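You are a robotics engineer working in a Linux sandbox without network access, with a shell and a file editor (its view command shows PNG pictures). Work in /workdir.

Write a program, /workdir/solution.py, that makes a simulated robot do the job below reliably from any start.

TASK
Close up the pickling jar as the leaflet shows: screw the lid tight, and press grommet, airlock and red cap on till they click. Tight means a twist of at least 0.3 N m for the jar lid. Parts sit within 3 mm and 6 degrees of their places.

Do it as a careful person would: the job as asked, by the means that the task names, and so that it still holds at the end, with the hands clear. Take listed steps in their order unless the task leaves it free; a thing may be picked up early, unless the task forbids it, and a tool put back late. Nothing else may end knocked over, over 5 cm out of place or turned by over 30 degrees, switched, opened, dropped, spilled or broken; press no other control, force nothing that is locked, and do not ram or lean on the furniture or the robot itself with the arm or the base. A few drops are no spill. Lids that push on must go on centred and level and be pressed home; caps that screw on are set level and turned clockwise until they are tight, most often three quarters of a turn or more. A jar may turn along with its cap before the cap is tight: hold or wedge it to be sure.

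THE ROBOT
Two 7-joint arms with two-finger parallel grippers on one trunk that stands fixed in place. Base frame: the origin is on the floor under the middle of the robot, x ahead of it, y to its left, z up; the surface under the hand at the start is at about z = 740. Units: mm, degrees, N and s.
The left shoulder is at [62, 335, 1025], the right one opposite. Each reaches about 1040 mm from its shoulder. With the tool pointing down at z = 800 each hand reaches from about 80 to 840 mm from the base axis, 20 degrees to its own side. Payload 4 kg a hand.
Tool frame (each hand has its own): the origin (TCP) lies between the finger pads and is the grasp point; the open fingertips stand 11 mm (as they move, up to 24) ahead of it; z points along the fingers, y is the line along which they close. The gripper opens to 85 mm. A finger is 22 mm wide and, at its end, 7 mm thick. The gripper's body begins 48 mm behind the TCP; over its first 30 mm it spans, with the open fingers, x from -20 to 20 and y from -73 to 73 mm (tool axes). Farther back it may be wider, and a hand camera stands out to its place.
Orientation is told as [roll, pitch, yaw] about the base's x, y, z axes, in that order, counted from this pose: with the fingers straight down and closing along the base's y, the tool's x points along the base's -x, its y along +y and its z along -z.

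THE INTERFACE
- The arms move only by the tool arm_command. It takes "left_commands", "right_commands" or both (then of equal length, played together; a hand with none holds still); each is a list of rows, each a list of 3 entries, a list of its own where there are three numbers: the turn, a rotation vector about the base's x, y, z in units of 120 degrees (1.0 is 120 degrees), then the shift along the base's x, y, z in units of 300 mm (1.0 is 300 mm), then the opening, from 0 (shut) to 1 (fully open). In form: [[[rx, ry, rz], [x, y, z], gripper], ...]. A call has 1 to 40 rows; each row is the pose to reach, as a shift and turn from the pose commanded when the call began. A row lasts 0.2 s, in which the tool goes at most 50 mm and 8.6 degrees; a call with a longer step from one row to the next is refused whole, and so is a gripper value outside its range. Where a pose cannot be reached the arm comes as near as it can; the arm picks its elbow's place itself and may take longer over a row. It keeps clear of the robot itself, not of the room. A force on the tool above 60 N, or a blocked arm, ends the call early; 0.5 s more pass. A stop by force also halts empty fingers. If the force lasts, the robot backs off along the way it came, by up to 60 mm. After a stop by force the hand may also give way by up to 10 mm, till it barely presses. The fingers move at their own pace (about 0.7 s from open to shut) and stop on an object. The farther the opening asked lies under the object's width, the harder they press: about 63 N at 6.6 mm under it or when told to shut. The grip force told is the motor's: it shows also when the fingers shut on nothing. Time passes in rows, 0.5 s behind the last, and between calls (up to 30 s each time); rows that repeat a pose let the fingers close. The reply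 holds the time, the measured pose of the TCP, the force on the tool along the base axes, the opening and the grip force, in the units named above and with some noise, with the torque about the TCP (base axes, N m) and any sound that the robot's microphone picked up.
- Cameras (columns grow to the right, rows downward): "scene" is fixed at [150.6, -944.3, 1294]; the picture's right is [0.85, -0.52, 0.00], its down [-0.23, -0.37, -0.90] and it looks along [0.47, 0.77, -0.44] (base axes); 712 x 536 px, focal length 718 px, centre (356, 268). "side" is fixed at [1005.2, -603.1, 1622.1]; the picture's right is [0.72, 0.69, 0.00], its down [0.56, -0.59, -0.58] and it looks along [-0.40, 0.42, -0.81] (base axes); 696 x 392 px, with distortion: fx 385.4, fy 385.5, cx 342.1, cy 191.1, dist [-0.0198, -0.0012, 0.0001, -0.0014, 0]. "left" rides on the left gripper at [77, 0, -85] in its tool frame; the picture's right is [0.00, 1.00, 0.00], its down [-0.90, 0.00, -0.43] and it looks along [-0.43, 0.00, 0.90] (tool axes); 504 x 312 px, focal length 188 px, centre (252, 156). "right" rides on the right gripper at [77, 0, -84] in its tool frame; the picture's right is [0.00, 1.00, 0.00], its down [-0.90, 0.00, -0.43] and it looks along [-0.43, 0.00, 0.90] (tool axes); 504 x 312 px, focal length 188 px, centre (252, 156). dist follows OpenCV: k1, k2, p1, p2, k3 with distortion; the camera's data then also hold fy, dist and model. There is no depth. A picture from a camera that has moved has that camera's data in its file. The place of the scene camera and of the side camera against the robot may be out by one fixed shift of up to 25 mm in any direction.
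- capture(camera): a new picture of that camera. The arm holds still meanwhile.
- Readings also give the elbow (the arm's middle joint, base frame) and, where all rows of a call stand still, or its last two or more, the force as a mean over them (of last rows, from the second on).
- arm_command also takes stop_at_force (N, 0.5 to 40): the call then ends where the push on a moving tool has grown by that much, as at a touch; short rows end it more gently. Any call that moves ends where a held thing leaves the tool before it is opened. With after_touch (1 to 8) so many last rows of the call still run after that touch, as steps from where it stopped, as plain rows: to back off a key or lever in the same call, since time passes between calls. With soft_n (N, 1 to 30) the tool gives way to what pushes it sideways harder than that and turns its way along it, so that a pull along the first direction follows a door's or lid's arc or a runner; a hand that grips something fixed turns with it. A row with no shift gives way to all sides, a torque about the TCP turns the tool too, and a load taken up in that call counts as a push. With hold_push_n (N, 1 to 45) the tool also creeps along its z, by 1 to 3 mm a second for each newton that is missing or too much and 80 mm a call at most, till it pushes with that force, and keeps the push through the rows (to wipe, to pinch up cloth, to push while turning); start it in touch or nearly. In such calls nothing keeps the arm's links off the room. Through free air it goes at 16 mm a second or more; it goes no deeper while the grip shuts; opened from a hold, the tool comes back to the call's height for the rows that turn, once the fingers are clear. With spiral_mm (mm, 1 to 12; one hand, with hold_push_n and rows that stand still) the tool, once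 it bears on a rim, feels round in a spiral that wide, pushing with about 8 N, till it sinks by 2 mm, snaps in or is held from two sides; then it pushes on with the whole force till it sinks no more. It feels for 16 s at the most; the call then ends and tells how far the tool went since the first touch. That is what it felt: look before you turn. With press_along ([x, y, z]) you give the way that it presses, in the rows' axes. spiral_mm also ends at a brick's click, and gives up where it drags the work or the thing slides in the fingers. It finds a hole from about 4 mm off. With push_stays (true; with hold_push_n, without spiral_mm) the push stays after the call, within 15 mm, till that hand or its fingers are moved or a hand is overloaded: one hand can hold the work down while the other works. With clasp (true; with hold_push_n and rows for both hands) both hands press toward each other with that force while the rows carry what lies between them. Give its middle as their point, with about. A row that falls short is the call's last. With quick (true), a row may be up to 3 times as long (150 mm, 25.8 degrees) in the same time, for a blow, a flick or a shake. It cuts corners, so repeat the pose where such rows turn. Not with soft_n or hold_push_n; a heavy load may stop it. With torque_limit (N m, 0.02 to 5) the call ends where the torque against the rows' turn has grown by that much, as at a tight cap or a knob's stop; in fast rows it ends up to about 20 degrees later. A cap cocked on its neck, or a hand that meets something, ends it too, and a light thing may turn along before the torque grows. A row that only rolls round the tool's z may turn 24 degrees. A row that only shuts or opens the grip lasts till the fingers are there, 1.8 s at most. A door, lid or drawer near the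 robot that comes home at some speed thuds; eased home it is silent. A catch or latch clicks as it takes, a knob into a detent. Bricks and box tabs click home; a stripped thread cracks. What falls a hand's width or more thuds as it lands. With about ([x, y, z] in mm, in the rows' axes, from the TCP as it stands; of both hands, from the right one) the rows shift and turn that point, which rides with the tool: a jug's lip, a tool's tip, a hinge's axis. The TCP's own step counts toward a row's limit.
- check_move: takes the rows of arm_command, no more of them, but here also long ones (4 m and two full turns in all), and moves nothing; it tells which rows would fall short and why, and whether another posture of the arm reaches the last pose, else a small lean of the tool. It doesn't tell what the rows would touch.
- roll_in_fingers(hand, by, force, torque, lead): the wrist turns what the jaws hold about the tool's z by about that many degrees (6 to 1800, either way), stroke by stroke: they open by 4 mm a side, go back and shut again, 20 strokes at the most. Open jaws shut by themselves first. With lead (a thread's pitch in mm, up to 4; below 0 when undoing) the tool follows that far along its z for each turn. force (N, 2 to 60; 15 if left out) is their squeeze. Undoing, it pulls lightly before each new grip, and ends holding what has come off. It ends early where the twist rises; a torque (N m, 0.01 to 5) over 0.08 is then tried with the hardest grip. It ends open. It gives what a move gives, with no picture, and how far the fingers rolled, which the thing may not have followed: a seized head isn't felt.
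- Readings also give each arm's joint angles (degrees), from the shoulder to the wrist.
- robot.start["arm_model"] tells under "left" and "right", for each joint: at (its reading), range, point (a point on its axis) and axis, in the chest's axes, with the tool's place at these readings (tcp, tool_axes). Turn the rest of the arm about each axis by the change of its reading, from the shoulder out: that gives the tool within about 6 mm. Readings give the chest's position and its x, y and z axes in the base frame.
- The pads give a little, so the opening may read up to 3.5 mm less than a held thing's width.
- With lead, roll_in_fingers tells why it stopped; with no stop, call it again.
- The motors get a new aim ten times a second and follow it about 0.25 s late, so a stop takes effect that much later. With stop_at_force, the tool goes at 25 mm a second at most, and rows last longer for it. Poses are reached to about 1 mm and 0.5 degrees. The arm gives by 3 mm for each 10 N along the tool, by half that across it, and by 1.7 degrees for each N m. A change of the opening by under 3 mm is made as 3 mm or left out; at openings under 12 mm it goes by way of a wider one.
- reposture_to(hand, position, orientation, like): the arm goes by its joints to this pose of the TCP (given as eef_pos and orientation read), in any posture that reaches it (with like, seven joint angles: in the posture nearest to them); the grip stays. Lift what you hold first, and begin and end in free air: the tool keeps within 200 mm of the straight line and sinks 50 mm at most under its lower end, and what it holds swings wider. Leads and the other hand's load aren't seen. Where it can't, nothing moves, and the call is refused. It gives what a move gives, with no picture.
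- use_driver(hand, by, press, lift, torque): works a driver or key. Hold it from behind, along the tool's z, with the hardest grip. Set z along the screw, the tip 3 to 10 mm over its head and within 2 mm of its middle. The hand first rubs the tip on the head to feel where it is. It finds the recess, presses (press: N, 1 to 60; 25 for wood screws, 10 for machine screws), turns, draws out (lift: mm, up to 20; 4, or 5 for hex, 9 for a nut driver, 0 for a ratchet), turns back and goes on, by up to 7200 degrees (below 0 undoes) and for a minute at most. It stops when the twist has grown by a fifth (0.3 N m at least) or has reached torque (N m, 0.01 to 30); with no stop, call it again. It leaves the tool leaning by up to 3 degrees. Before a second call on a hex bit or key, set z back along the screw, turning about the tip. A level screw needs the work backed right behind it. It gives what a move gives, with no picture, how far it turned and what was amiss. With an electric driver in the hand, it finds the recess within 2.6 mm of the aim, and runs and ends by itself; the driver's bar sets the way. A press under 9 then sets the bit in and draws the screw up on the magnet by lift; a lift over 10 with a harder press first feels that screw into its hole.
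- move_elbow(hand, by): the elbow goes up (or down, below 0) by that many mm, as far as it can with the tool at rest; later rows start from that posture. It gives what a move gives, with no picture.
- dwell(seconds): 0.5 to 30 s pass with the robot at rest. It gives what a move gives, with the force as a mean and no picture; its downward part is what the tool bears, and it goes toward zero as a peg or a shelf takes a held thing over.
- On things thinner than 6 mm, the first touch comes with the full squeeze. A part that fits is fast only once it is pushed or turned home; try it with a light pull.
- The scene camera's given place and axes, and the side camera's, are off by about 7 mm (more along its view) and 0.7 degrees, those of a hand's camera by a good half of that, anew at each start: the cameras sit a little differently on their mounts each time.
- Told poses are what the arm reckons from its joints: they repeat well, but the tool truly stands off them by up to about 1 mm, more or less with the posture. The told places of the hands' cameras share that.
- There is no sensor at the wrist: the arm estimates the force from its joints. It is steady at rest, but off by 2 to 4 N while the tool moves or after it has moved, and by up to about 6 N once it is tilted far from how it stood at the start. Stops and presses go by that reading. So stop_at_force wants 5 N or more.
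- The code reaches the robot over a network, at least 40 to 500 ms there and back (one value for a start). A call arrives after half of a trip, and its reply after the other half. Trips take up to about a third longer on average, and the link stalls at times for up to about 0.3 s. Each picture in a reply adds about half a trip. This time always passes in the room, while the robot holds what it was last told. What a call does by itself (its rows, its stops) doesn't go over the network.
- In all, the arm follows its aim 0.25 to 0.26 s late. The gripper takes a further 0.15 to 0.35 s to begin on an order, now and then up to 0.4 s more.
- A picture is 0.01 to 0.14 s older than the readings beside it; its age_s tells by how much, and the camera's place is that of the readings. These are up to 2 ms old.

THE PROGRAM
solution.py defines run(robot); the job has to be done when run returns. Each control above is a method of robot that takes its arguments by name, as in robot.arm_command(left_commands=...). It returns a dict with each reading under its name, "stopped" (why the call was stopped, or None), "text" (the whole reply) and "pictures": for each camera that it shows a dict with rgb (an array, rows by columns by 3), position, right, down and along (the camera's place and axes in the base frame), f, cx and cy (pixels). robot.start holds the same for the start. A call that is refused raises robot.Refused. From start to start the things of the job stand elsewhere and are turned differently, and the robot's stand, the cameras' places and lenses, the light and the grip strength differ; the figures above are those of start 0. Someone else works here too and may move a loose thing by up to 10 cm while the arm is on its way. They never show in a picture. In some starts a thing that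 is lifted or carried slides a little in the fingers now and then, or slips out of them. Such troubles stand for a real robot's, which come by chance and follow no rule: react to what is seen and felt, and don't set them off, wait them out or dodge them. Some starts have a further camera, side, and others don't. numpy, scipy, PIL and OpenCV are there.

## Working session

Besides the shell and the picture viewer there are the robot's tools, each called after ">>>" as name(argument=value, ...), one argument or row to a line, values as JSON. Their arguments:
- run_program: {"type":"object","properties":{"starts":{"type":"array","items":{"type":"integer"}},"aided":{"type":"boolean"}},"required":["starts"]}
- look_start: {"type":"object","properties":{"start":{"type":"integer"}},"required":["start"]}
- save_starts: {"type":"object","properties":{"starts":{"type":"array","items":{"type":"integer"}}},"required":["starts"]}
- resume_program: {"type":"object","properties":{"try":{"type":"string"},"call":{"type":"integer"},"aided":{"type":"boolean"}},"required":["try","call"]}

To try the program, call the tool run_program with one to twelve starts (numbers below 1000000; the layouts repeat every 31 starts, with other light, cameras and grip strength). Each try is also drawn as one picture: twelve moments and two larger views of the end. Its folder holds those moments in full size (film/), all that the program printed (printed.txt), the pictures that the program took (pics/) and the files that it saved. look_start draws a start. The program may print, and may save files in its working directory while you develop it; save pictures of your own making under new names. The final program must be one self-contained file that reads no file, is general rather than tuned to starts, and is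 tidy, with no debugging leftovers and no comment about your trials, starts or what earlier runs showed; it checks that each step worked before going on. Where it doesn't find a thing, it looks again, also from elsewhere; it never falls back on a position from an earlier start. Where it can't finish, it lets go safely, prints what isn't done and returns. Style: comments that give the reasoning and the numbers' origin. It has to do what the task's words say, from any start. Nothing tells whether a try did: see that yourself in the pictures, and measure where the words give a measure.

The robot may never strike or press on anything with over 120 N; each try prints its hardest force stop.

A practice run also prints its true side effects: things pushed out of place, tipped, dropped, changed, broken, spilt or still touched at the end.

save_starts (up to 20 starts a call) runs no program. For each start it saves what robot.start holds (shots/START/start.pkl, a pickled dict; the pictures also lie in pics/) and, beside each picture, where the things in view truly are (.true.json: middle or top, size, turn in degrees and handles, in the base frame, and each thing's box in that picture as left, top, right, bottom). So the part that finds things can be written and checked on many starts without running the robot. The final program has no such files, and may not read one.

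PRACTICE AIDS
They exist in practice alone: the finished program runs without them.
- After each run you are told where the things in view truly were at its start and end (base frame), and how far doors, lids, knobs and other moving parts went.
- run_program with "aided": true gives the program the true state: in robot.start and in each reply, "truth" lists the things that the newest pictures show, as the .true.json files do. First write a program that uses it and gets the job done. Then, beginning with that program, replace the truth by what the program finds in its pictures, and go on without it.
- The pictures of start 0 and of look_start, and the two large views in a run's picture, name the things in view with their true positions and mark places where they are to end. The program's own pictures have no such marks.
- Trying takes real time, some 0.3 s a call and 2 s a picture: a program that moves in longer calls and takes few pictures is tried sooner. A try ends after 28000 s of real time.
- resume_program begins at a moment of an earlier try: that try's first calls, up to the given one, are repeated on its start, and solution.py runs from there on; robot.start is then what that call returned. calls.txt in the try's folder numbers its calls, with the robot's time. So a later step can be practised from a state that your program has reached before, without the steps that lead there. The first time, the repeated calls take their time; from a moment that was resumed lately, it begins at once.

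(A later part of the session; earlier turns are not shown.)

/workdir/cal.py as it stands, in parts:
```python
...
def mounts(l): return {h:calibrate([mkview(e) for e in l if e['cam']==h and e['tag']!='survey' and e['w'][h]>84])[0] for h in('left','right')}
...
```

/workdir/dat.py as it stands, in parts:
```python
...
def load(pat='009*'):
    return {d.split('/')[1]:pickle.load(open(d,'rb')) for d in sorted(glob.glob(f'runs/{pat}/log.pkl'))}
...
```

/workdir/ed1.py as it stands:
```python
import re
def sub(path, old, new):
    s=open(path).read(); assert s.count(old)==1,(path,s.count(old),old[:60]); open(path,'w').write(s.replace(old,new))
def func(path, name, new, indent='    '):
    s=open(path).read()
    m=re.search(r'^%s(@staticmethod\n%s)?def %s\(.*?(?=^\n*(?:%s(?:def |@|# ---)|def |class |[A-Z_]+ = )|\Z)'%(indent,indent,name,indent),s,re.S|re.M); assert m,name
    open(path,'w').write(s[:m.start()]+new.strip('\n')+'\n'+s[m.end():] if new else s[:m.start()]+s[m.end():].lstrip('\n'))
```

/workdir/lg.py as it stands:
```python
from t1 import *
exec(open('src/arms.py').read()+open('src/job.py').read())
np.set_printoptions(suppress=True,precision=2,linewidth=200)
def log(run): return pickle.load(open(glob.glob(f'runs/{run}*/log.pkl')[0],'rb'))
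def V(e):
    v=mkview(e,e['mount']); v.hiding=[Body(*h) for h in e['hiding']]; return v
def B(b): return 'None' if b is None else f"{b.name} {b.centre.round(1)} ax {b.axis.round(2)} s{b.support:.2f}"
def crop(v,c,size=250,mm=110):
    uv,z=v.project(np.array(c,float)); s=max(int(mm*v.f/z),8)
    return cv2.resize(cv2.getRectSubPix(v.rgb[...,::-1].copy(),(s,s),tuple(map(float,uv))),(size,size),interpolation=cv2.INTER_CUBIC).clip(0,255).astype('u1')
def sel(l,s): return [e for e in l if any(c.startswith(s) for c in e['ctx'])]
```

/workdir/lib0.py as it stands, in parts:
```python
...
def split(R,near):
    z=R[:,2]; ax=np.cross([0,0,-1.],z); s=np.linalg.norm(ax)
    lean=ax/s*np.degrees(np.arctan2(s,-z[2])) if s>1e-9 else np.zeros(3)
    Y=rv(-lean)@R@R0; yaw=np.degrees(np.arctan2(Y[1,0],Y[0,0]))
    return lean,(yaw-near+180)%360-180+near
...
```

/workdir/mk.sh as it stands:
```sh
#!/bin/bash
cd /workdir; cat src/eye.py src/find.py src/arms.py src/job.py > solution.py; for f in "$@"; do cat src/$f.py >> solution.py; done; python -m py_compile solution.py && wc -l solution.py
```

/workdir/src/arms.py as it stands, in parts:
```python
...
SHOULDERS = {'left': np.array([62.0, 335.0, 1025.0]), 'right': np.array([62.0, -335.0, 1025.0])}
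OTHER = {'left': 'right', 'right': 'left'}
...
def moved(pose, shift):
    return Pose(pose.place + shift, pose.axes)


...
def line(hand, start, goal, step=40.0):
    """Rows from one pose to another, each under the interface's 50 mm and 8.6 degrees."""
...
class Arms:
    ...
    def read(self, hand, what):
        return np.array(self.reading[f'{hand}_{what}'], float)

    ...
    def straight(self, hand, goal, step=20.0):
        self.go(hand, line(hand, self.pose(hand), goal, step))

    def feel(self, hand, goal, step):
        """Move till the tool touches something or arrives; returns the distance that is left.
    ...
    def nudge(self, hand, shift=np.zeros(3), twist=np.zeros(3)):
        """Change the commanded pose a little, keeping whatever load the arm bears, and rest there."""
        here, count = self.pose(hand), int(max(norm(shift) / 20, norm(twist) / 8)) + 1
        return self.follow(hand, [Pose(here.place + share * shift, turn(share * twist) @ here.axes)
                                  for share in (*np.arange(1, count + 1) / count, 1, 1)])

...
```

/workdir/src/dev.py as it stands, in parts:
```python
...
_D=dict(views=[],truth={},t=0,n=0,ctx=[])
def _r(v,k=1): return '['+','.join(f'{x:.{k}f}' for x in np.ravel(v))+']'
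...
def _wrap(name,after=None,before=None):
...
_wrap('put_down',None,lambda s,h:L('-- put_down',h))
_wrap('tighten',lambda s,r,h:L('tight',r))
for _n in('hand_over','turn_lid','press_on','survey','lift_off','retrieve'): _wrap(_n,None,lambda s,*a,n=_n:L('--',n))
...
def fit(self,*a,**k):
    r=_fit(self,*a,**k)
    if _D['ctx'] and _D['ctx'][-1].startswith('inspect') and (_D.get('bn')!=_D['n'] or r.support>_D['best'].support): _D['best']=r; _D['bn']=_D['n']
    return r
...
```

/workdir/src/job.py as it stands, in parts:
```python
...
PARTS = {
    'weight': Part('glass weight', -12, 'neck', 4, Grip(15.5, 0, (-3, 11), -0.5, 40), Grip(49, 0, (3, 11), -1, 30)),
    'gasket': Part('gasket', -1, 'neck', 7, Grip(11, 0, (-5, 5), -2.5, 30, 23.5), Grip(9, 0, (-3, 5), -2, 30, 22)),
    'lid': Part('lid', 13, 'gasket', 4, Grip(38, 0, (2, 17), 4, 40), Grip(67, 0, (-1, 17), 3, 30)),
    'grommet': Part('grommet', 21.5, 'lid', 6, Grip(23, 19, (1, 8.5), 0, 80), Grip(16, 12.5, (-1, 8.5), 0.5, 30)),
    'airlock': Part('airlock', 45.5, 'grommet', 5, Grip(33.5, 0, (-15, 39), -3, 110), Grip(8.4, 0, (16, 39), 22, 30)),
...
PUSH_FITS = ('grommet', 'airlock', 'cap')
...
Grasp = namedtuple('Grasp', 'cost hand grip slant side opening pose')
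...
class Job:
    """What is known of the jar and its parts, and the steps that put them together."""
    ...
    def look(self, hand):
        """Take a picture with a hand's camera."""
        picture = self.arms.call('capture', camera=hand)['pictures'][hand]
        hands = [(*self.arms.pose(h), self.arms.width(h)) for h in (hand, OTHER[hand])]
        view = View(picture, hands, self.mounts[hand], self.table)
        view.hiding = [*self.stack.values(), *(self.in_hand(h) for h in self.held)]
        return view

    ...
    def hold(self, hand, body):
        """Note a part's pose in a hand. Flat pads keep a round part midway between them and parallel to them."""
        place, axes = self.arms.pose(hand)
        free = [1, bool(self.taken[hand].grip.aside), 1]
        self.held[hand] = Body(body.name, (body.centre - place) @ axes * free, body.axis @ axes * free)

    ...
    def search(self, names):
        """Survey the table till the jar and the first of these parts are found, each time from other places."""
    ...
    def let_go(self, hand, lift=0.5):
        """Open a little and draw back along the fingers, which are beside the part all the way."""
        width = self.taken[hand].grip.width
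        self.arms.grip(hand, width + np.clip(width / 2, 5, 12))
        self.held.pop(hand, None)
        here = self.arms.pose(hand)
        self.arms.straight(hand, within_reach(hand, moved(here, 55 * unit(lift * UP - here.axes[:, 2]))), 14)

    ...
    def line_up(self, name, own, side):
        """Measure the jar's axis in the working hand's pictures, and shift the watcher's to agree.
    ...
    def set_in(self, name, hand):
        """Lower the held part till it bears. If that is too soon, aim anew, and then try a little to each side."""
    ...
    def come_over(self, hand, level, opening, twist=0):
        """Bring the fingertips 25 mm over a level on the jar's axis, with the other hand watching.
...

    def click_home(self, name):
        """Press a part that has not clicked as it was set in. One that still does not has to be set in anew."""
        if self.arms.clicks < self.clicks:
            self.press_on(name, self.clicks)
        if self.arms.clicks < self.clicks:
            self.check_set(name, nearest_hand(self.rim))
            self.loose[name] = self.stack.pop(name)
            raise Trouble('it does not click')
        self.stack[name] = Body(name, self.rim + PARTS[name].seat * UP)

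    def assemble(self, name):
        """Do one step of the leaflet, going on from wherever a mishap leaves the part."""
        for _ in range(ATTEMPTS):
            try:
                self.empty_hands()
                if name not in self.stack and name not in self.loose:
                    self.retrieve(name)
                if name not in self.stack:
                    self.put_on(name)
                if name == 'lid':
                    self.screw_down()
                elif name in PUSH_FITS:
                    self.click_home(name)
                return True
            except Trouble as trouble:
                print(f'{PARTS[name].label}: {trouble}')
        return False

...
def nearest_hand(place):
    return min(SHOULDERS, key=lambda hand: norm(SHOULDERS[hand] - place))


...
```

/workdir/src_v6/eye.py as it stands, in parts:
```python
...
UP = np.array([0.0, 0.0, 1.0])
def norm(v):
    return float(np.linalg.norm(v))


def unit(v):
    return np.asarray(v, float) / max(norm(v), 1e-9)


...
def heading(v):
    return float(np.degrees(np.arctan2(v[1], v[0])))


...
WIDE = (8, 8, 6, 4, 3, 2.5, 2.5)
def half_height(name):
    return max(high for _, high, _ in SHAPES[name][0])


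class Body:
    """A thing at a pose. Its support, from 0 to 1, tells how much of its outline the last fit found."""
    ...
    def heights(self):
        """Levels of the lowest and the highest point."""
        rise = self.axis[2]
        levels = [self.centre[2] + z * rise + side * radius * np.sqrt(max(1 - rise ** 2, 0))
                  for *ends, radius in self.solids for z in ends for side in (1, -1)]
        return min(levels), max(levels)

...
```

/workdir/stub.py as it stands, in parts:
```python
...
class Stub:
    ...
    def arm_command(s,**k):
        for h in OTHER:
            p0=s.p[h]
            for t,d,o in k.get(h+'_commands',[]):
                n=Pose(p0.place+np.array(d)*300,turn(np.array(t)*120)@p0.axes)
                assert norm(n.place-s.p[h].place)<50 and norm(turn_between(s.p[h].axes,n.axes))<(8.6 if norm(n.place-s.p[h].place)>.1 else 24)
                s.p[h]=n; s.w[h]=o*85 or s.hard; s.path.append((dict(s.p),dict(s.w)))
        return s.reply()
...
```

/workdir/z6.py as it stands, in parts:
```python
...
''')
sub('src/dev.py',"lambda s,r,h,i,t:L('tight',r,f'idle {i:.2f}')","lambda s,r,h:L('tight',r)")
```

```bash
cd /workdir && cat > cupo.py <<'E'
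import glob,re,numpy as np
np.set_printoptions(precision=2,suppress=True,linewidth=200)
D=[];R=[]
for f in sorted(glob.glob('runs/019*/dbg.txt')+glob.glob('runs/02[12]*/dbg.txt')):
    L=open(f).read().split('\n'); last={}
    for i,l in enumerate(L):
        m=re.search(r'\. ([lr]) (\d+) \[(.*?)\] \[(.*?)\] F \[(.*?)\] Tz \S+ w (\S+)',l)
        if m:
            p=np.array(eval(m[3])); 
            if m[2]=='1' and m[1] in last and p[2]>985 and float(m[6])==50: D.append(p-last[m[1]])
            last[m[1]]=p
        if 'set_in cup' in l:
            seq=[x for x in L[max(i-12,0):i+2]]
            j=max(k for k,x in enumerate(seq) if 'refit' in x)
            rim=np.array(eval(re.search(r'rim \[(.*?)\]',seq[j-1])[1])); c=np.array(eval(re.search(r'cup \[(.*?)\]',seq[j])[1]))
            P=[np.array(eval(re.search(r'\. [lr] \d+ \[(.*?)\]',x)[1])) for x in seq[:j] if re.search(r'\. [lr] \d+ \[',x)][-1]
            Q=[np.array(eval(re.search(r'\. [lr] \d+ \[(.*?)\]',x)[1])) for x in seq[j:] if re.search(r'\. [lr] \d+ \[',x)]
            print(f[5:-8],'rim',rim[:2],'tilt',re.search(r'tilt (\S+)',seq[j])[1],'at touch',(c-P+Q[-2]-rim)[:2],'opened',(c-P+Q[-1]-rim)[:2])
print(len(D),np.mean(D,0),np.std(D,0))
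E
python cupo.py; sed -n 275,426p src/eye.py
```

```text
019_start265695 rim [ 699.3 -100.5] tilt 0.6 at touch [ 0.1 -0.5] opened [ 0.4 -0.8]
019_start35651 rim [ 698.4 -101. ] tilt 0.5 at touch [0.  0.4] opened [-0.2  0.8]
019_start544608 rim [ 699.7 -202.2] tilt 1.2 at touch [ 1.3 -0.1] opened [1.1 0.2]
019_start638965 rim [ 699.1 -100.5] tilt 1.4 at touch [0.9 0.2] opened [1.  0.1]
019_start707547 rim [ 699.1 -100.5] tilt 1.1 at touch [-1.  -0.4] opened [-0.4 -1.3]
019_start757783 rim [699.1 -99.1] tilt 0.1 at touch [-0.3  0.2] opened [-0.3 -0. ]
019_start759713 rim [ 698.9 -100.3] tilt 0.9 at touch [-0.7  0.1] opened [-0.7  0.1]
019_start813965 rim [ 699.2 -150.8] tilt 0.4 at touch [ 0.1 -0.1] opened [0.  0.3]
019_start859818 rim [ 698.6 -100.2] tilt 0.9 at touch [ 0.4 -0.4] opened [-0.1 -0.2]
019_start860999 rim [ 698.8 -101. ] tilt 0.9 at touch [-0.4  0.1] opened [-0.4  0.1]
021_start154074 rim [700.  -99.8] tilt 1.2 at touch [-0.3  0.6] opened [-0.3  0.6]
021_start271958 rim [ 699.8 -101.1] tilt 1.5 at touch [-1.5 -0.3] opened [-1.5 -0.2]
021_start43616 rim [ 700.3 -149.8] tilt 2.1 at touch [-1.1  0.7] opened [-1.5  0.2]
021_start498904 rim [ 700.  -100.6] tilt 0.3 at touch [-0.2  0.3] opened [-0.2  0.2]
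021_start589073 rim [698.7 -99.7] tilt 0.2 at touch [0.3 0.1] opened [0.3 0.2]
021_start601934 rim [ 699.6 -100.8] tilt 1.1 at touch [0.9 0.2] opened [0.9 0.2]
021_start6662 rim [ 699.2 -200.7] tilt 0.4 at touch [ 0.2 -0.2] opened [ 0.2 -0.1]
021_start679495 rim [ 699.9 -100.3] tilt 1.1 at touch [0.3 0.4] opened [0.3 0.7]
021_start812085 rim [ 699.9 -151. ] tilt 0.0 at touch [0.2 0.1] opened [0.2 0.1]
021_start841141 rim [ 699.  -100.4] tilt 0.2 at touch [ 0.  -0.1] opened [-0.2  0.2]
021_start88060 rim [ 699.2 -101.1] tilt 1.3 at touch [-0.  0.] opened [-0.2  0.1]
022_start101826 rim [ 698.4 -100.8] tilt 2.6 at touch [-1.5 -1.1] opened [-1.6 -1.1]
022_start159443 rim [ 699.1 -100.3] tilt 0.3 at touch [0.  0.3] opened [ 0.  -0.4]
022_start335149 rim [ 699.4 -100.6] tilt 0.3 at touch [-0.1  0.3] opened [-0.2  0.3]
022_start377660 rim [ 699.4 -100.1] tilt 0.1 at touch [0.1 0.2] opened [0.1 0.2]
022_start407259 rim [ 699.  -151.8] tilt 0.5 at touch [ 0.  -0.5] opened [ 0.  -0.4]
022_start43616 rim [ 699.2 -150. ] tilt 0.2 at touch [0.1 0. ] opened [0.2 0.4]
022_start550546 rim [ 700.5 -151.4] tilt 1.2 at touch [0.7 1.1] opened [ 0.8 -0.1]
022_start55256 rim [ 699.5 -199.7] tilt 0.5 at touch [-0.5  0. ] opened [-0.6  0. ]
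022_start667412 rim [ 699.8 -101. ] tilt 1.2 at touch [0.5 0. ] opened [0.4 0. ]
022_start780479 rim [ 698.8 -200.3] tilt 1.2 at touch [-0.8 -0.4] opened [-1.1 -0.2]
022_start79778 rim [ 698.4 -100.1] tilt 0.9 at touch [1.2 0.5] opened [0.9 0.5]
022_start840457 rim [ 699.5 -100.7] tilt 1.0 at touch [ 0.  -0.3] opened [-0.5 -0.1]
15 [ 0.05 -0.07  0.13] [0.06 0.07 0.25]

# Each thing as cylinders (from, to, radius) along its axis from its middle, the widest first, and the mouths of
# its bores (level, radius). The axis points up in the finished jar. Sizes are measured from the outlines.
SHAPES = {
    'neck': ([(-11.5, 11.5, 29.1)], [(11.5, 25.5)]),
    'weight': ([(-8.5, -3, 24.1), (-3, 11, 7.5)], []),
    'gasket': ([(3, 5, 29.1), (-5, 3, 24)], [(5, 21.1), (-5, 21.1)]),
    'lid': ([(-17, 1.4, 33.4), (1.4, 17, 18.3)], [(17, 8.3)]),
    'grommet': ([(1.2, 8.5, 11.3), (-8.5, 1.2, 7.8)], []),
    'airlock': ([(-15.2, 39.5, 16.2), (-39.5, -15.2, 4.2)], []),
    'cup': ([(-16.4, 16.4, 10.3)], []),
    'cap': ([(-5.5, 5, 19.9)], []),
}
# How far an edge is sought (px) in each round of a fit, from a rough guess.
WIDE = (8, 8, 6, 4, 3, 2.5, 2.5)


def half_height(name):
    return max(high for _, high, _ in SHAPES[name][0])


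class Body:
    """A thing at a pose. Its support, from 0 to 1, tells how much of its outline the last fit found."""

    def __init__(self, name, centre, axis=UP, squash=np.eye(3), support=0.0):
        self.name, self.centre, self.axis = name, np.array(centre, float), unit(axis)
        self.squash, self.support = squash, support
        self.solids, self.mouths = SHAPES[name]

    def reversed(self):
        """The other way round, with its widest cylinder where it was."""
        low, high, _ = self.solids[0]
        return Body(self.name, self.centre + (low + high) * self.axis, -self.axis, self.squash)

    def squared(self):
        """Exactly on end or on its side, if within 6 degrees: that is the fit's error, and most parts lie flat."""
        tilt, axis = min(angle(self.axis, UP), angle(self.axis, -UP)), self.axis
        if not 6 < tilt < 84:
            axis = axis * ([0, 0, 1] if tilt < 45 else [1, 1, 0])
        return Body(self.name, self.centre, axis, self.squash, self.support)

    def heights(self):
        """Levels of the lowest and the highest point."""
        rise = self.axis[2]
        levels = [self.centre[2] + z * rise + side * radius * np.sqrt(max(1 - rise ** 2, 0))
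                  for *ends, radius in self.solids for z in ends for side in (1, -1)]
        return min(levels), max(levels)

    def distance(self, points):
        """How far each point lies outside the body; negative inside."""
        offset = points - self.centre
        z = offset @ self.axis
        out = np.sqrt(np.maximum((offset ** 2).sum(-1) - z ** 2, 0))
        return np.min([outside(np.stack([np.abs(z - (low + high) / 2) - (high - low) / 2, out - radius], -1))
                       for low, high, radius in self.solids], axis=0)

    def skin(self):
        """Points on the body's rims."""
        return np.vstack([self.centre + z * self.axis + radius * circle(self.axis, 12)
                          for *ends, radius in self.solids for z in ends])

    def crossed(self, eye, points, solid, margin, front=False):
        """Which rays from the eye through the points meet one of the cylinders (with front: before the point)."""
        low, high, radius = solid
        start, way = eye - self.centre, points - eye
        z, dz = start @ self.axis, way @ self.axis
        dz = np.where(np.abs(dz) < 1e-6, 1e-6, dz)
        ends = np.sort([(low - margin - z) / dz, (high + margin - z) / dz], axis=0)
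        if front:
            ends[1] = np.minimum(ends[1], 1.0)
        start, way = start - z * self.axis, way - np.outer(dz, self.axis)
        t = np.clip(-(way @ start) / np.maximum((way ** 2).sum(1), 1e-9), ends[0], ends[1])
        return (ends[0] < ends[1]) & (np.linalg.norm(start + t[:, None] * way, axis=1) < radius + margin)

    def outline(self, eye, spacing):
        """Points of the outline as seen from the eye, and the outward normals of their lines of sight."""
        height = (eye - self.centre) @ self.axis
        out = eye - self.centre - height * self.axis
        first = unit(out) if norm(out) > 1e-3 else across(self.axis)[0]
        second = np.cross(self.axis, first)
        points, normals = [], []

        def rim(z, radius):
            phi = np.linspace(0, 2 * np.pi, max(12, int(2 * np.pi * radius / spacing)), endpoint=False)
            radial = np.outer(np.cos(phi), first) + np.outer(np.sin(phi), second)
            ring = self.centre + z * self.axis + radius * radial
            return ring, np.cross(np.cross(self.axis, radial), ring - eye), radial

        for i, (low, high, radius) in enumerate(self.solids):
            own = []
            for z, sign in ((high, 1), (low, -1)):
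                # A rim belongs to the outline where either its end face or its wall faces the eye, but not both.
                ring, normal, radial = rim(z, radius)
                keep = (radial @ out > radius) != (sign * (height - z) > 0)
                outward = np.sign((normal * (radial + sign * self.axis)).sum(1))[:, None]
                own.append((ring[keep], (normal * outward)[keep]))
            if norm(out) > 1.05 * radius:
                cos = radius / norm(out)
                z = np.arange(low + 1, high - 0.5, spacing * norm(eye - self.centre) / norm(out))
                for sin in np.sqrt(1 - cos ** 2) * np.array([1, -1]):
                    radial = cos * first + sin * second
                    own.append((self.centre + np.outer(z, self.axis) + radius * radial, np.tile(radial, (len(z), 1))))
            ring, normal = map(np.vstack, zip(*own))
            keep = np.ones(len(ring), bool)
            for other in self.solids[:i] + self.solids[i + 1:]:
                keep &= ~self.crossed(eye, ring, other, 0.3)
            points.append(ring[keep])
            normals.append(normal[keep])
        for z, radius in self.mouths:
            if np.sign(z) * (height - z) > 0.3 * norm(out):
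                ring, normal, radial = rim(z, radius)
                points.append(ring)
                normals.append(-normal * np.sign((normal * radial).sum(1))[:, None])
        return np.vstack(points), np.vstack(normals)

    def edges(self, view, reach):
        """Visible outline points 2.5 px apart, the px they move per mm, and their edges' offsets and merits."""
        swell = np.linalg.inv(self.squash)
        eye = self.centre + swell @ (view.place - self.centre)
        points, normals = self.outline(eye, 2.5 * norm(self.centre - view.place) / view.f)
        points, normals = self.centre + (points - self.centre) @ self.squash, normals @ swell
        uv, depth = view.project(points)
        keep = view.shows(uv, depth)
        for other in view.hiding:
            for solid in other.solids * (other.name != self.name):
                keep &= ~other.crossed(view.place, points, solid, 2.0, front=True)
        points, normals, uv, depth = points[keep], normals[keep], uv[keep], depth[keep]
        if len(points) < 4:
            return None
        flat = normals @ view.axes[:2].T
        size = np.maximum(np.linalg.norm(flat, axis=1), 1e-9)[:, None]
        offset, merit = seek_edges(view, view.likeness(self.name), uv, flat / size, reach)
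        return points, normals / size * (view.f / depth)[:, None], offset, merit

    def fit(self, views, reaches, loose=(10.0, 20.0)):
        """Move onto the edges, sought within each reach (px) in turn; loose: the mm and degrees it may be off."""
        centre, axis = self.centre, self.axis
        spread = np.repeat([loose[0], np.radians(loose[1])], [3, 2])
        self.support = 0.0
        for reach in reaches:
            found = [edges for edges in (self.edges(view, reach) for view in views) if edges]
            if not found:
                return self
            points, gain, offset, merit = map(np.concatenate, zip(*found))
            tips = np.array(across(self.axis))
            rows = np.c_[gain, np.cross(points - self.centre, gain) @ tips.T]
            back = np.r_[centre - self.centre, tips @ np.cross(self.axis, axis)]
            step, left = settle(rows, offset, merit, spread, back, reach)
            self.centre = self.centre + step[:3]
            self.axis = turn(np.degrees(step[3:] @ tips)) @ self.axis
        self.support = float(np.mean(merit * np.exp(-0.5 * (left / 0.7) ** 2)))
        return self
```

```bash
cd /workdir && cat > cupm.py <<'E'
from lg import *
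TR={780479:(-2,0),43616:(1,0),335149:(-1,0),159443:(-1,2),407259:(0,-1),667412:(0,-1),55256:(0,-1),79778:(0,0),840457:(0,-1),550546:(1,-3),101826:(-2,-2),377660:(-1,0)}
ims=[]
for s,t in TR.items():
    l=log(f'022_start{s}'); es=sel(l,'inspect cup')[-2:]; vs=[V(e) for e in es]
    H={b.name:b for b in vs[0].hiding}; lid=H['lid']
    near=Body('lid',lid.centre).fit(vs[:1],(4,3,2.5,2.5),loose=(1,.2)); both=Body('lid',near.centre).fit(vs,(4,3,2.5,2.5),loose=(1,.2))
    base=np.r_[near.centre[:2],both.centre[2]]; far=Body('lid',base).fit(vs[1:],(4,3,2.5,2.5),loose=(.7,.2)); vs[1].place=vs[1].place+base-far.centre
    for v in vs: v.hiding=[]
    seat=base+53.5*UP; o=f'{s:7d} true {t}'
    for nm,vv in (('own',vs[:1]),('side',vs[1:]),('both',vs)):
        b=Body('cup',seat).fit(vv,WIDE,loose=(4,.5)); o+=f' {nm} {(b.centre-seat).round(1)} s{b.support:.2f}'
    a=Body('airlock',base+40.5*UP).fit(vs,(3,2.5,2.5),loose=(1,2)); o+=f' airlock {(a.centre+13*a.axis-seat).round(1)} s{a.support:.2f}'
    print(o); ims.append(np.vstack([crop(v,seat,130*2,90) for v in vs]))
cv2.imwrite('/tmp/m.png',np.vstack([np.hstack(ims[:6]),np.hstack(ims[6:])]))
E
python cupm.py
```

```text
 780479 true (-2, 0) own [-0.3 -0.1  0.5] s0.28 side [-0.  0. -0.] s0.00 both [-0.4 -0.1  0.4] s0.12 airlock [0.6 0.3 0.1] s0.38
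  43616 true (1, 0) own [ 1.6  0.2 -0.5] s0.28 side [ 0. -0.  0.] s0.00 both [ 1.6  0.2 -0.5] s0.12 airlock [ 0.2 -0.1 -0.2] s0.35
 335149 true (-1, 0) own [-0.1 -0.1  0.7] s0.31 side [-0. -0.  0.] s0.00 both [-0.1 -0.1  0.6] s0.13 airlock [0.3 0.1 0.3] s0.28
 159443 true (-1, 2) own [-0.3  2.3 -1.2] s0.34 side [ 0.  0. -0.] s0.00 both [-0.3  2.3 -1.2] s0.15 airlock [ 0.8  0.3 -0. ] s0.34
 407259 true (0, -1) own [-0.  -0.9  0.2] s0.32 side [-0. -0.  0.] s0.00 both [-0.  -0.9  0.2] s0.14 airlock [0.1 0.4 0.2] s0.32
 667412 true (0, -1) own [ 0.4 -0.7  0.7] s0.25 side [ 0. -0.  0.] s0.00 both [ 0.4 -0.7  0.7] s0.11 airlock [ 0.   0.3 -0. ] s0.29
  55256 true (0, -1) own [ 0.1 -0.7 -0.2] s0.32 side [-0. -0. -0.] s0.00 both [ 0.1 -0.7 -0.2] s0.15 airlock [-0.2  0.1 -0.1] s0.32
  79778 true (0, 0) own [ 1.5  0.4 -0.7] s0.32 side [ 0.  0. -0.] s0.00 both [ 1.5  0.4 -0.6] s0.13 airlock [0.8 0.6 0.1] s0.30
 840457 true (0, -1) own [-0.2 -1.4 -1.3] s0.33 side [-0. -0.  0.] s0.00 both [-0.2 -1.4 -1.3] s0.14 airlock [-0.2  0.2 -0.1] s0.28
 550546 true (1, -3) own [ 0.5 -2.1 -0.8] s0.37 side [0. 0. 0.] s0.00 both [ 0.5 -2.1 -0.8] s0.15 airlock [-0.1  0.3  0.6] s0.30
 101826 true (-2, -2) own [-0.6 -0.8  0.1] s0.29 side [ 0. -0.  0.] s0.00 both [-0.6 -0.8  0.1] s0.13 airlock [ 0.2  0.3 -0. ] s0.28
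 377660 true (-1, 0) own [-0.3  0.4 -0.2] s0.26 side [-0. -0. -0.] s0.00 both [-0.2  0.5  0. ] s0.11 airlock [ 0.4  0.1 -0.2] s0.32
```

View /tmp/m.png

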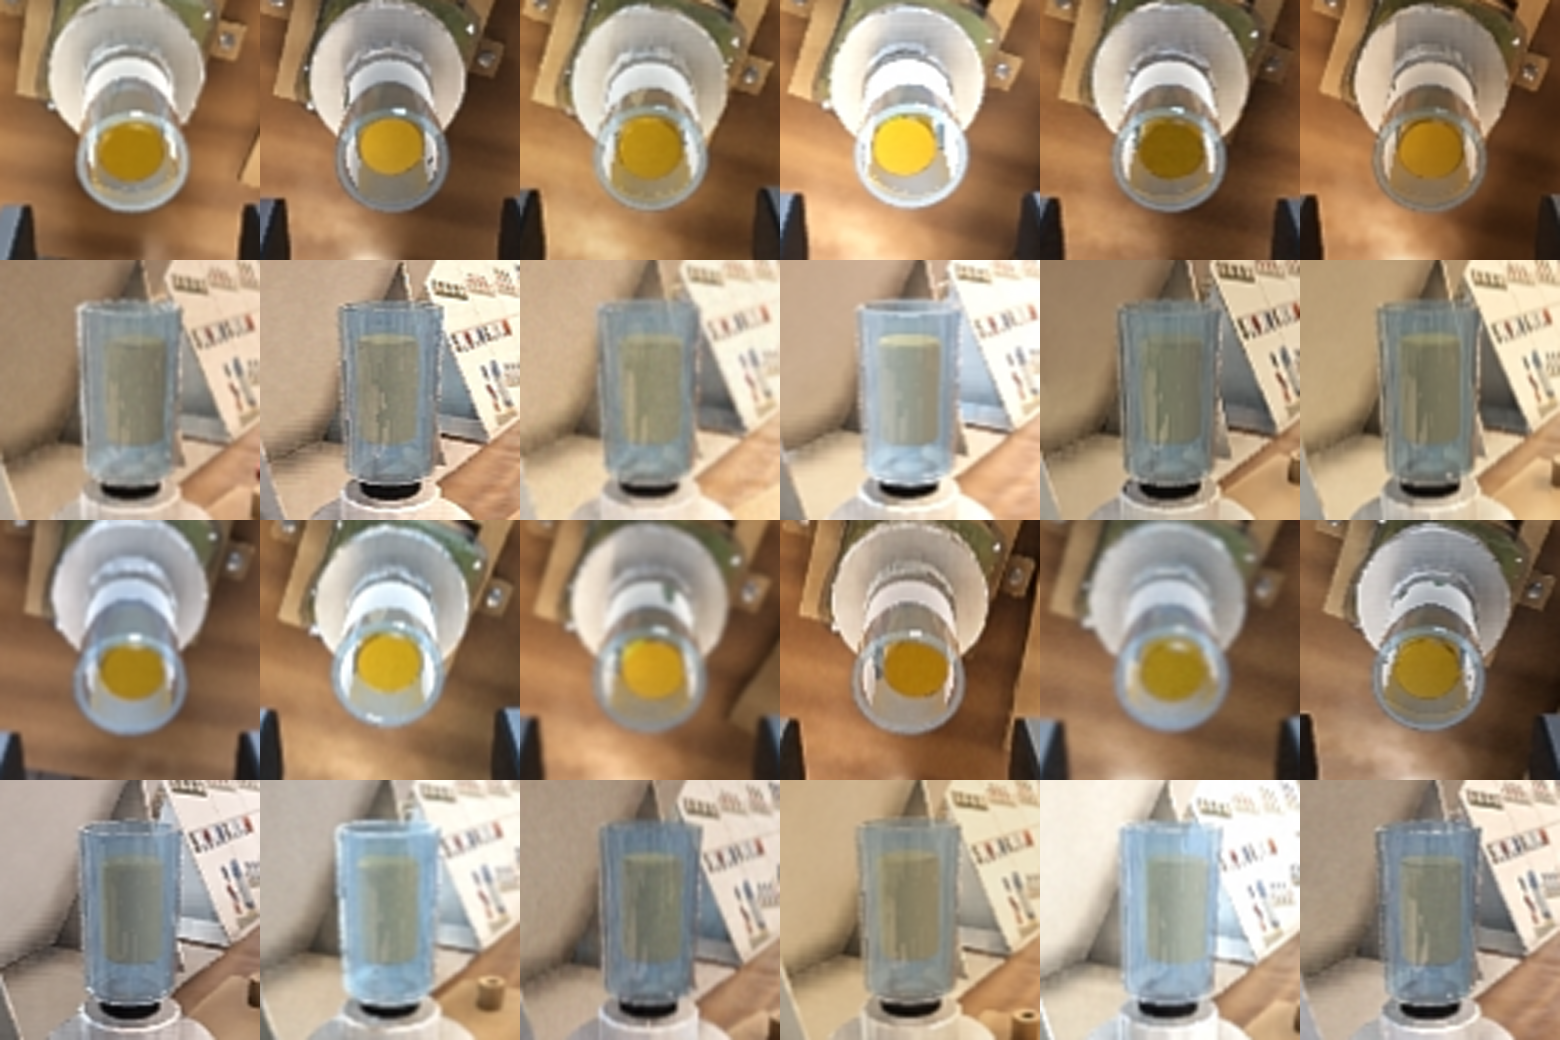

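```bash
cd /workdir && cat src/res.py; cat resume.txt; grep -n "mounts" runs/022_start550546/dbg.txt; grep -n "===== cap" -B8 runs/022_start550546/dbg.txt | cut -c1-140; sed -n 276,292p runs/022_start550546/calls.txt | cut -c1-150; ls runs/022_start550546 runs/020*
```

```text
def _run(robot):
    name, steps = open('/workdir/resume.txt').read().split()[:1][0], open('/workdir/resume.txt').read().split()[1:]
    l=pickle.load(open(f'/workdir/runs/{name}/log.pkl','rb')); now=robot.start['time_s']
    old=[e for e in l if float(e['tag'].split()[-1][:-1])<=now+.6]
    job=Job(robot)
    for e in old: job.mounts[e['cam']]=e['mount']
    job.stack={h[0]:Body(*h[:3]) for h in old[-1]['hiding']}; job.rim=job.stack['neck'].centre+11.5*UP; job.table=job.rim[2]-115
    if steps[0]=='+lid': job.stack['lid']=Body('lid',job.rim+13*UP); steps[0]='lid'
    job.arms.reading=robot.arm_command(left_commands=[[[0,0,0],[0,0,0],1]],right_commands=[[[0,0,0],[0,0,0],1]])
    for s in steps: print(s,job.assemble(s))
    job.stand_clear()
019_start370416 +lid
5:22s #6 mounts [0.3,3.1,3.3,-0.2,-0.4,0.2] [1.5,1.7,-0.3,-0.2,-0.5,0.1]
294-534s #280   . r 10 [699.4,-151.3,965.2] [0.2,9.6,-151.9] F [1.5,1.8,1.3] Tz 0.21 w 20.7 18.3 q [8,47,-17,52,12,73,7] {'stopped': 'stoppe
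295-534s #280 set_in cup gap 22.9 F [1.5,1.8,1.3]
296-535s #281   . r 1 [699.5,-152.5,964.5] [0.0,9.1,-151.9] F [1.1,1.4,-0.5] Tz 0.17 w 31.9 0.1 q [8,48,-17,51,12,74,7] 
297-537s #282   . r 5 [695.0,-155.7,1019.9] [0.0,9.1,-151.9] F [1.2,0.5,-1.2] Tz 0.11 w 31.9 0.0 q [8,46,-17,44,11,82,8] 
298-539s #283   . r 8 [698.8,-151.1,993.3] [0.2,3.3,-164.0] F [0.0,1.5,-0.5] Tz 0.08 w 50.0 0.1 q [12,53,-13,34,11,90,-3] 
299-541s #284   . l 6 [646.3,-58.4,873.5] [0.2,84.8,120.3] F [-3.1,1.1,2.8] Tz 0.6 w 85.1 0.0 q [-26,111,-88,102,-5,-18,115] 
300-541s #286 line_up lid rim [700.0,-151.4,852.8] true None side [-0.8,-0.7,0.0] sup 0.74 0.61
301-541s #286 inspect True lid [700.0,-151.4,857.8] tilt 0.0 sup 0.74 off [-0.0,-0.0,-53.5]
302:541s #286 ===== cap
276 527.2 s capture
277 528.4 s arm_command
278 529.3 s arm_command
279 532.6 s arm_command
280 534.2 s arm_command
281 535.1 s arm_command
282 536.7 s arm_command
283 539.2 s arm_command
284 541.0 s arm_command
285 541.0 s capture
286 541.1 s capture
287 547.2 s arm_command
288 550.5 s arm_command
289 550.6 s capture
290 553.6 s arm_command
291 553.7 s capture
292 554.6 s check_move
runs/020_start370416:
calls.txt
dbg.txt
film
film.png
log.pkl
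pics
printed.txt
solution.py

runs/022_start550546:
calls.txt
dbg.txt
film
film.png
log.pkl
pics
printed.txt
solution.py
```

```bash
cd /workdir && cat > src/cupx.py <<'E'


def _setup(robot,name):
    l=pickle.load(open(f'/workdir/runs/{name}/log.pkl','rb')); now=robot.start['time_s']
    old=[e for e in l if float(e['tag'].split()[-1][:-1])<=now+.6]
    job=Job(robot)
    for e in old: job.mounts[e['cam']]=e['mount']
    H={h[0]:Body(*h[:3]) for h in old[-1]['hiding']}; cup=H.pop('cup'); job.stack=H
    job.rim=job.stack['neck'].centre+11.5*UP; job.rim[2]=H['lid'].centre[2]-5; job.table=job.rim[2]-115
    job.arms.asked['right']=18
    job.arms.reading=robot.arm_command(left_commands=[[[0,0,0],[0,0,0],1]],right_commands=[[[0,0,0],[0,0,0],18/85]])
    job.taken['right']=Grasp(0,'right',PARTS['cup'].top,10,None,35,None); job.hold('right',cup)
    job.clicks=1
    return job
def _off(job,hand,twists=(0,)):
    seat=job.rim+PARTS['cup'].seat*UP; out=[]
    for tw in twists:
        job.come_over(hand,job.stack['airlock'].heights()[1]+10,50,tw)
        views=[job.look(hand),job.look(OTHER[hand])]; job.line_up('lid',views[:1],views[1]); views[0].hiding=[]
        seat=job.rim+PARTS['cup'].seat*UP
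        b=Body('cup',seat).fit(views[:1],WIDE,loose=(4,.5)); ray=b.centre+16*UP-views[0].place
        d=b.centre-seat; d=d-ray*d[2]/ray[2]; out.append(d)
        t=_D['truth']['float cup']; print('twist',tw,'off',_r(d[:2]),f'sup {b.support:.2f}','true',t['centre'],t['tilt'],_D['truth']['airlock']['centre'])
    return np.mean(out,0)
def _drag(job,hand,d,way,load=2):
    a=job.arms; level=job.rim[2]+PARTS['cup'].seat+half_height('cup')
    twist=(heading(job.rim-SHOULDERS[hand])-heading(way))%180-90
    pose=job.come_over(hand,level,50,twist)
    pose=moved(pose,(25+3.75)*pose.axes[:,1]-way/2)
    for _ in range(2): a.straight(hand,moved(pose,15*UP))
    left=a.feel(hand,moved(pose,-5*UP),2.5)
    a.nudge(hand,-load*UP); f=a.read(hand,'contact_force'); p=a.pose(hand).place
    a.nudge(hand,way); print('drag',_r(way[:2]),'left',round(left,1),'F',_r(f),_r(a.read(hand,'contact_force')),'went',_r(a.pose(hand).place-p))
    a.nudge(hand,20*UP)
def _run(robot):
    job=_setup(robot,'022_start550546'); a=job.arms; hand='right'
    exec(open('/workdir/exp.txt').read())
E
cat > exp.txt <<'E'
job.set_in('cup',hand); a.nudge(hand,np.array([2.5,0,1.5])); job.let_go(hand)
d=_off(job,hand,(0,90,-90))
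_drag(job,hand,d,-d); d=_off(job,hand)
for way in ([0,4,0],[0,-3,0],[-5,0,0]):
    _drag(job,hand,d,np.array(way,float)); d=_off(job,hand)
_drag(job,hand,d,-d); d=_off(job,hand,(0,90,-90))
E
./mk.sh dev cupx
```

```text
1751 solution.py
```

>>> resume_program(
  try="022_start550546",
  call=276,
  aided=true,
)

```text
start 550546: the program ran to its end; ended at 647 s after 87 calls; force stops 0; side effects: none; picture: runs/023_start550546/film.png
truly, at the start (base frame, mm): glass weight middle [540.0, 162.0, 751.0], turned -52.0 degrees; jar gasket middle [674.0, 163.0, 753.0], turned -50.0 degrees; float cup middle [675.0, -280.0, 764.0], turned -100.0 degrees; jar lid middle [565.0, -148.0, 757.0], turned 107.0 degrees; grommet middle [526.0, -230.0, 748.0], turned 109.0 degrees; airlock middle [607.0, -328.0, 765.0], turned -5.0 degrees; airlock cap middle [661.0, -420.0, 754.0], turned -103.0 degrees; spout middle [576.0, -675.0, 801.0], turned -90.0 degrees; airlock board middle [679.0, -339.0, 757.0], turned -81.0 degrees; carbon cartridge middle [685.0, -645.0, 785.0], turned -90.0 degrees
truly, at the end (base frame, mm): glass weight middle [700.0, -150.0, 843.0], turned -75.0 degrees; jar gasket middle [700.0, -151.0, 854.0], turned -38.0 degrees; float cup middle [698.0, -151.0, 914.0], turned -72.0 degrees; jar lid middle [700.0, -150.0, 860.0], turned 113.0 degrees; grommet middle [700.0, -150.0, 877.0], turned 132.0 degrees; airlock middle [700.0, -150.0, 901.0], turned 114.0 degrees; airlock cap middle [661.0, -420.0, 754.0], turned -103.0 degrees; pickling jar middle [700.0, -150.0, 797.0], turned -93.0 degrees; lid board middle [690.0, 129.0, 744.0], turned -102.0 degrees; pickling jar leaflet middle [928.0, 65.0, 873.0],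 turned -90.0 degrees; airlock board middle [679.0, -339.0, 757.0], turned -81.0 degrees; valve leaflet middle [921.0, -370.0, 873.0], turned 90.0 degrees
twist 0 off [1.7,0.5] sup 0.30 true [702.0, -150.0, 914.0] 0 [700.0, -150.0, 901.0]
twist 90 off [1.8,0.0] sup 0.39 true [702.0, -150.0, 914.0] 0 [700.0, -150.0, 901.0]
twist -90 off [1.9,0.4] sup 0.38 true [702.0, -150.0, 914.0] 0 [700.0, -150.0, 901.0]
drag [-1.8,-0.3] left 0.0 F [1.4,0.5,9.6] [2.1,1.0,9.0] went [-1.8,-0.6,0.2]
twist 0 off [-0.2,-0.0] sup 0.32 true [700.0, -151.0, 914.0] 0 [700.0, -150.0, 901.0]
drag [0.0,4.0] left 0.0 F [-0.4,0.2,9.2] [-2.8,0.6,7.0] went [-0.7,3.1,-1.3]
twist 0 off [1.5,0.4] sup 0.34 true [702.0, -150.0, 914.0] 0 [700.0, -150.0, 901.0]
drag [0.0,-3.0] left 0.0 F [-2.2,1.0,9.2] [1.2,2.6,9.3] went [0.9,-1.7,0.2]
twist 0 off [1.4,-0.4] sup 0.38 true [701.0, -151.0, 914.0] 0 [700.0, -150.0, 901.0]
drag [-5.0,0.0] left 0.0 F [2.0,1.2,10.3] [5.3,0.9,9.5] went [-3.5,-0.7,0.5]
twist 0 off [-2.3,0.2] sup 0.39 true [698.0, -151.0, 914.0] 0 [700.0, -150.0, 901.0]
drag [2.3,-0.2] left 0.0 F [2.2,0.6,8.2] [1.4,2.0,9.5] went [1.3,1.0,-0.5]
twist 0 off [-1.8,0.0] sup 0.29 true [698.0, -151.0, 914.0] 0 [700.0, -150.0, 901.0]
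twist 90 off [-1.8,-0.2] sup 0.38 true [698.0, -151.0, 914.0] 0 [700.0, -150.0, 901.0]
twist -90 off [-1.8,-0.2] sup 0.37 true [698.0, -151.0, 914.0] 0 [700.0, -150.0, 901.0]
```

```bash
cd /workdir && python - <<'E'
from ed1 import *
sub('src/cupx.py',"""    left=a.feel(hand,moved(pose,-5*UP),2.5)
    a.nudge(hand,-load*UP); f=a.read(hand,'contact_force'); p=a.pose(hand).place
""","""    left=a.feel(hand,moved(pose,-load*UP),2.5)
    f=a.read(hand,'contact_force'); p=a.pose(hand).place
""")
E
cat > exp.txt <<'E'
job.set_in('cup',hand); a.nudge(hand,np.array([0,-2.5,1.5])); job.let_go(hand)
d=_off(job,hand)
for goal in ([0,0],[0,2.5],[0,0],[2.5,0],[0,0],[-2,-2],[0,0],[-2,2],[0,0]):
    _drag(job,hand,d,np.r_[goal,0]-d,2.5); d=_off(job,hand); print('   goal',goal)
E
./mk.sh dev cupx
```

```text
1751 solution.py
```

>>> resume_program(
  try="022_start550546",
  call=276,
  aided=true,
)

```text
start 550546: the program ran to its end; ended at 666 s after 103 calls; force stops 0; side effects: none; picture: runs/024_start550546/film.png
truly, at the start (base frame, mm): glass weight middle [540.0, 162.0, 751.0], turned -52.0 degrees; jar gasket middle [674.0, 163.0, 753.0], turned -50.0 degrees; float cup middle [675.0, -280.0, 764.0], turned -100.0 degrees; jar lid middle [565.0, -148.0, 757.0], turned 107.0 degrees; grommet middle [526.0, -230.0, 748.0], turned 109.0 degrees; airlock middle [607.0, -328.0, 765.0], turned -5.0 degrees; airlock cap middle [661.0, -420.0, 754.0], turned -103.0 degrees; spout middle [576.0, -675.0, 801.0], turned -90.0 degrees; airlock board middle [679.0, -339.0, 757.0], turned -81.0 degrees; carbon cartridge middle [685.0, -645.0, 785.0], turned -90.0 degrees
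truly, at the end (base frame, mm): float cup middle [699.0, -152.0, 914.0], turned -75.0 degrees; jar lid middle [700.0, -150.0, 860.0], turned 113.0 degrees; grommet middle [700.0, -150.0, 877.0], turned 132.0 degrees; airlock middle [700.0, -150.0, 901.0], turned 114.0 degrees; airlock cap middle [661.0, -420.0, 754.0], turned -103.0 degrees; pickling jar middle [700.0, -150.0, 797.0], turned -93.0 degrees; lid board middle [690.0, 129.0, 744.0], turned -102.0 degrees; pickling jar leaflet middle [928.0, 65.0, 873.0], turned -90.0 degrees; airlock board middle [679.0, -339.0, 757.0], turned -81.0 degrees; valve leaflet middle [921.0, -370.0, 873.0], turned 90.0 degrees
twist 0 off [0.3,-0.9] sup 0.39 true [700.0, -152.0, 914.0] 0 [700.0, -150.0, 901.0]
drag [-0.3,0.9] left 0.0 F [0.3,-0.5,4.4] [0.2,-0.9,4.8] went [-0.2,0.5,0.0]
twist 0 off [0.6,-0.8] sup 0.36 true [700.0, -151.0, 914.0] 0 [700.0, -150.0, 901.0]
   goal [0, 0]
drag [-0.6,3.3] left 0.0 F [0.1,0.9,5.0] [0.0,-0.2,3.7] went [-0.8,2.5,-0.6]
twist 0 off [0.5,-0.4] sup 0.34 true [700.0, -151.0, 914.0] 0 [700.0, -150.0, 901.0]
   goal [0, 2.5]
drag [-0.5,0.4] left 0.0 F [0.4,0.9,4.9] [1.9,1.0,4.3] went [-0.3,0.0,0.0]
twist 0 off [0.3,-0.1] sup 0.36 true [700.0, -151.0, 914.0] 0 [700.0, -150.0, 901.0]
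   goal [0, 0]
drag [2.2,0.1] left 0.0 F [0.8,0.6,5.1] [0.5,1.0,4.9] went [1.9,0.8,-0.6]
twist 0 off [0.7,-0.0] sup 0.36 true [701.0, -151.0, 914.0] 0 [700.0, -150.0, 901.0]
   goal [2.5, 0]
drag [-0.7,0.0] left 0.0 F [0.6,1.1,6.0] [2.1,1.6,6.7] went [-0.4,-0.2,0.0]
twist 0 off [-0.6,-0.6] sup 0.34 true [700.0, -151.0, 914.0] 0 [700.0, -150.0, 901.0]
   goal [0, 0]
drag [-1.4,-1.4] left 0.0 F [2.7,1.1,4.3] [3.3,2.9,3.6] went [-1.4,0.0,0.0]
twist 0 off [-1.2,-1.6] sup 0.39 true [699.0, -152.0, 914.0] 0 [700.0, -150.0, 901.0]
   goal [-2, -2]
drag [1.2,1.6] left 0.0 F [1.1,1.0,4.9] [-0.3,-0.2,5.7] went [0.3,0.2,-0.1]
twist 0 off [-0.7,-1.8] sup 0.41 true [699.0, -152.0, 914.0] 0 [700.0, -150.0, 901.0]
   goal [0, 0]
drag [-1.3,3.8] left 0.0 F [-0.1,0.7,6.2] [1.6,-0.2,3.8] went [-0.9,4.4,-1.1]
twist 0 off [-0.7,-1.0] sup 0.36 true [699.0, -152.0, 914.0] 0 [700.0, -150.0, 901.0]
   goal [-2, 2]
drag [0.7,1.0] left 0.0 F [1.1,1.7,4.5] [-0.4,0.3,5.4] went [0.2,0.2,-0.1]
twist 0 off [-0.8,-1.1] sup 0.39 true [699.0, -152.0, 914.0] 0 [700.0, -150.0, 901.0]
   goal [0, 0]
```

```bash
cd /workdir; cat runs/024*/printed.txt | head -8
```

```text
twist 0 off [0.3,-0.9] sup 0.39 true [700.0, -152.0, 914.0] 0 [700.0, -150.0, 901.0]
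drag [-0.3,0.9] left 0.0 F [0.3,-0.5,4.4] [0.2,-0.9,4.8] went [-0.2,0.5,0.0]
twist 0 off [0.6,-0.8] sup 0.36 true [700.0, -151.0, 914.0] 0 [700.0, -150.0, 901.0]
   goal [0, 0]
drag [-0.6,3.3] left 0.0 F [0.1,0.9,5.0] [0.0,-0.2,3.7] went [-0.8,2.5,-0.6]
twist 0 off [0.5,-0.4] sup 0.34 true [700.0, -151.0, 914.0] 0 [700.0, -150.0, 901.0]
   goal [0, 2.5]
drag [-0.5,0.4] left 0.0 F [0.4,0.9,4.9] [1.9,1.0,4.3] went [-0.3,0.0,0.0]
```

```bash
cd /workdir
python - <<'E'
from ed1 import *
J='src/job.py'
sub(J,'''    def click_home(self, name):''','''    def cup_offset(self, hand):
        """How far aside the cup hangs. One picture from above tells that to half a mm, since its level is known."""
        self.come_over(hand, self.stack['airlock'].heights()[1] + 10, 50)
        own = self.look(hand)
        self.line_up('lid', [own], self.look(OTHER[hand]))
        own.hiding, seat = [], self.rim + PARTS['cup'].seat * UP
        cup = Body('cup', seat).fit([own], WIDE, loose=(4, 0.5))
        off, sight = cup.centre - seat, cup.centre + half_height('cup') * UP - own.place
        return (off - off[2] / sight[2] * sight) * (cup.support > 0.2)

    def centre_cup(self):
        """The cup hangs on the airlock's pipe as it fell; a fingertip on its top slides it to within 2 mm of the axis.

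        One finger fits into the airlock, with 4 mm of play either way along the closing line. It slides on the cup
        as much as the cup does on the pipe, so the stroke is twice the offset.
        """
        arms, hand = self.arms, nearest_hand(self.rim)
        off = self.cup_offset(hand)
        for _ in range(5):
            if norm(off) < 2:
                return
            top = self.rim[2] + PARTS['cup'].seat + half_height('cup')
            pose = self.come_over(hand, top, 50, (heading(off) - heading(self.rim - SHOULDERS[hand])) % 180 - 90)
            half = min(norm(off), 3) * unit(off)
            pose = moved(pose, (50 + 7.5) / 2 * pose.axes[:, 1] + half)
            arms.straight(hand, moved(pose, 15 * UP))
            if arms.feel(hand, moved(pose, -4 * UP), 2.5) < 4:
                arms.nudge(hand, -2 * half)
            arms.nudge(hand, 20 * UP)
            off = self.cup_offset(hand)
        print(f'The float cup stays {norm(off):.1f} mm off the middle.')

    def click_home(self, name):''')
sub(J,"""                elif name in PUSH_FITS:
""","""                elif name == 'cup':
                    self.centre_cup()
                elif name in PUSH_FITS:
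""")
open('src/dev.py','a').write("")
sub('src/dev.py',"_wrap('tighten'","_wrap('cup_offset',lambda s,r,h:L('cup_offset',_r(r),_D['truth'].get('float cup',{}).get('centre')))\n_wrap('tighten'")
E
cat > exp.txt <<'E'
job.set_in('cup',hand); a.nudge(hand,np.array([1.5,2.5,1.5])); job.let_go(hand)
co=job.cup_offset
for goal in ([0,0,0],[0,-3,0],[0,1,0],[3,0,0],[-1,0,0],[-1.5,3,0],[0,0,0]):
    def f(h,co=co,goal=goal):
        r=co(h); print('goal',goal,'off',_r(r[:2]),_D['truth']['float cup']['centre']); return r-goal
    job.cup_offset=f; job.centre_cup()
E
./mk.sh dev cupx; awk 'length>120{print FILENAME":"FNR": "length}' src/job.py src/arms.py
```

```text
1786 solution.py
```

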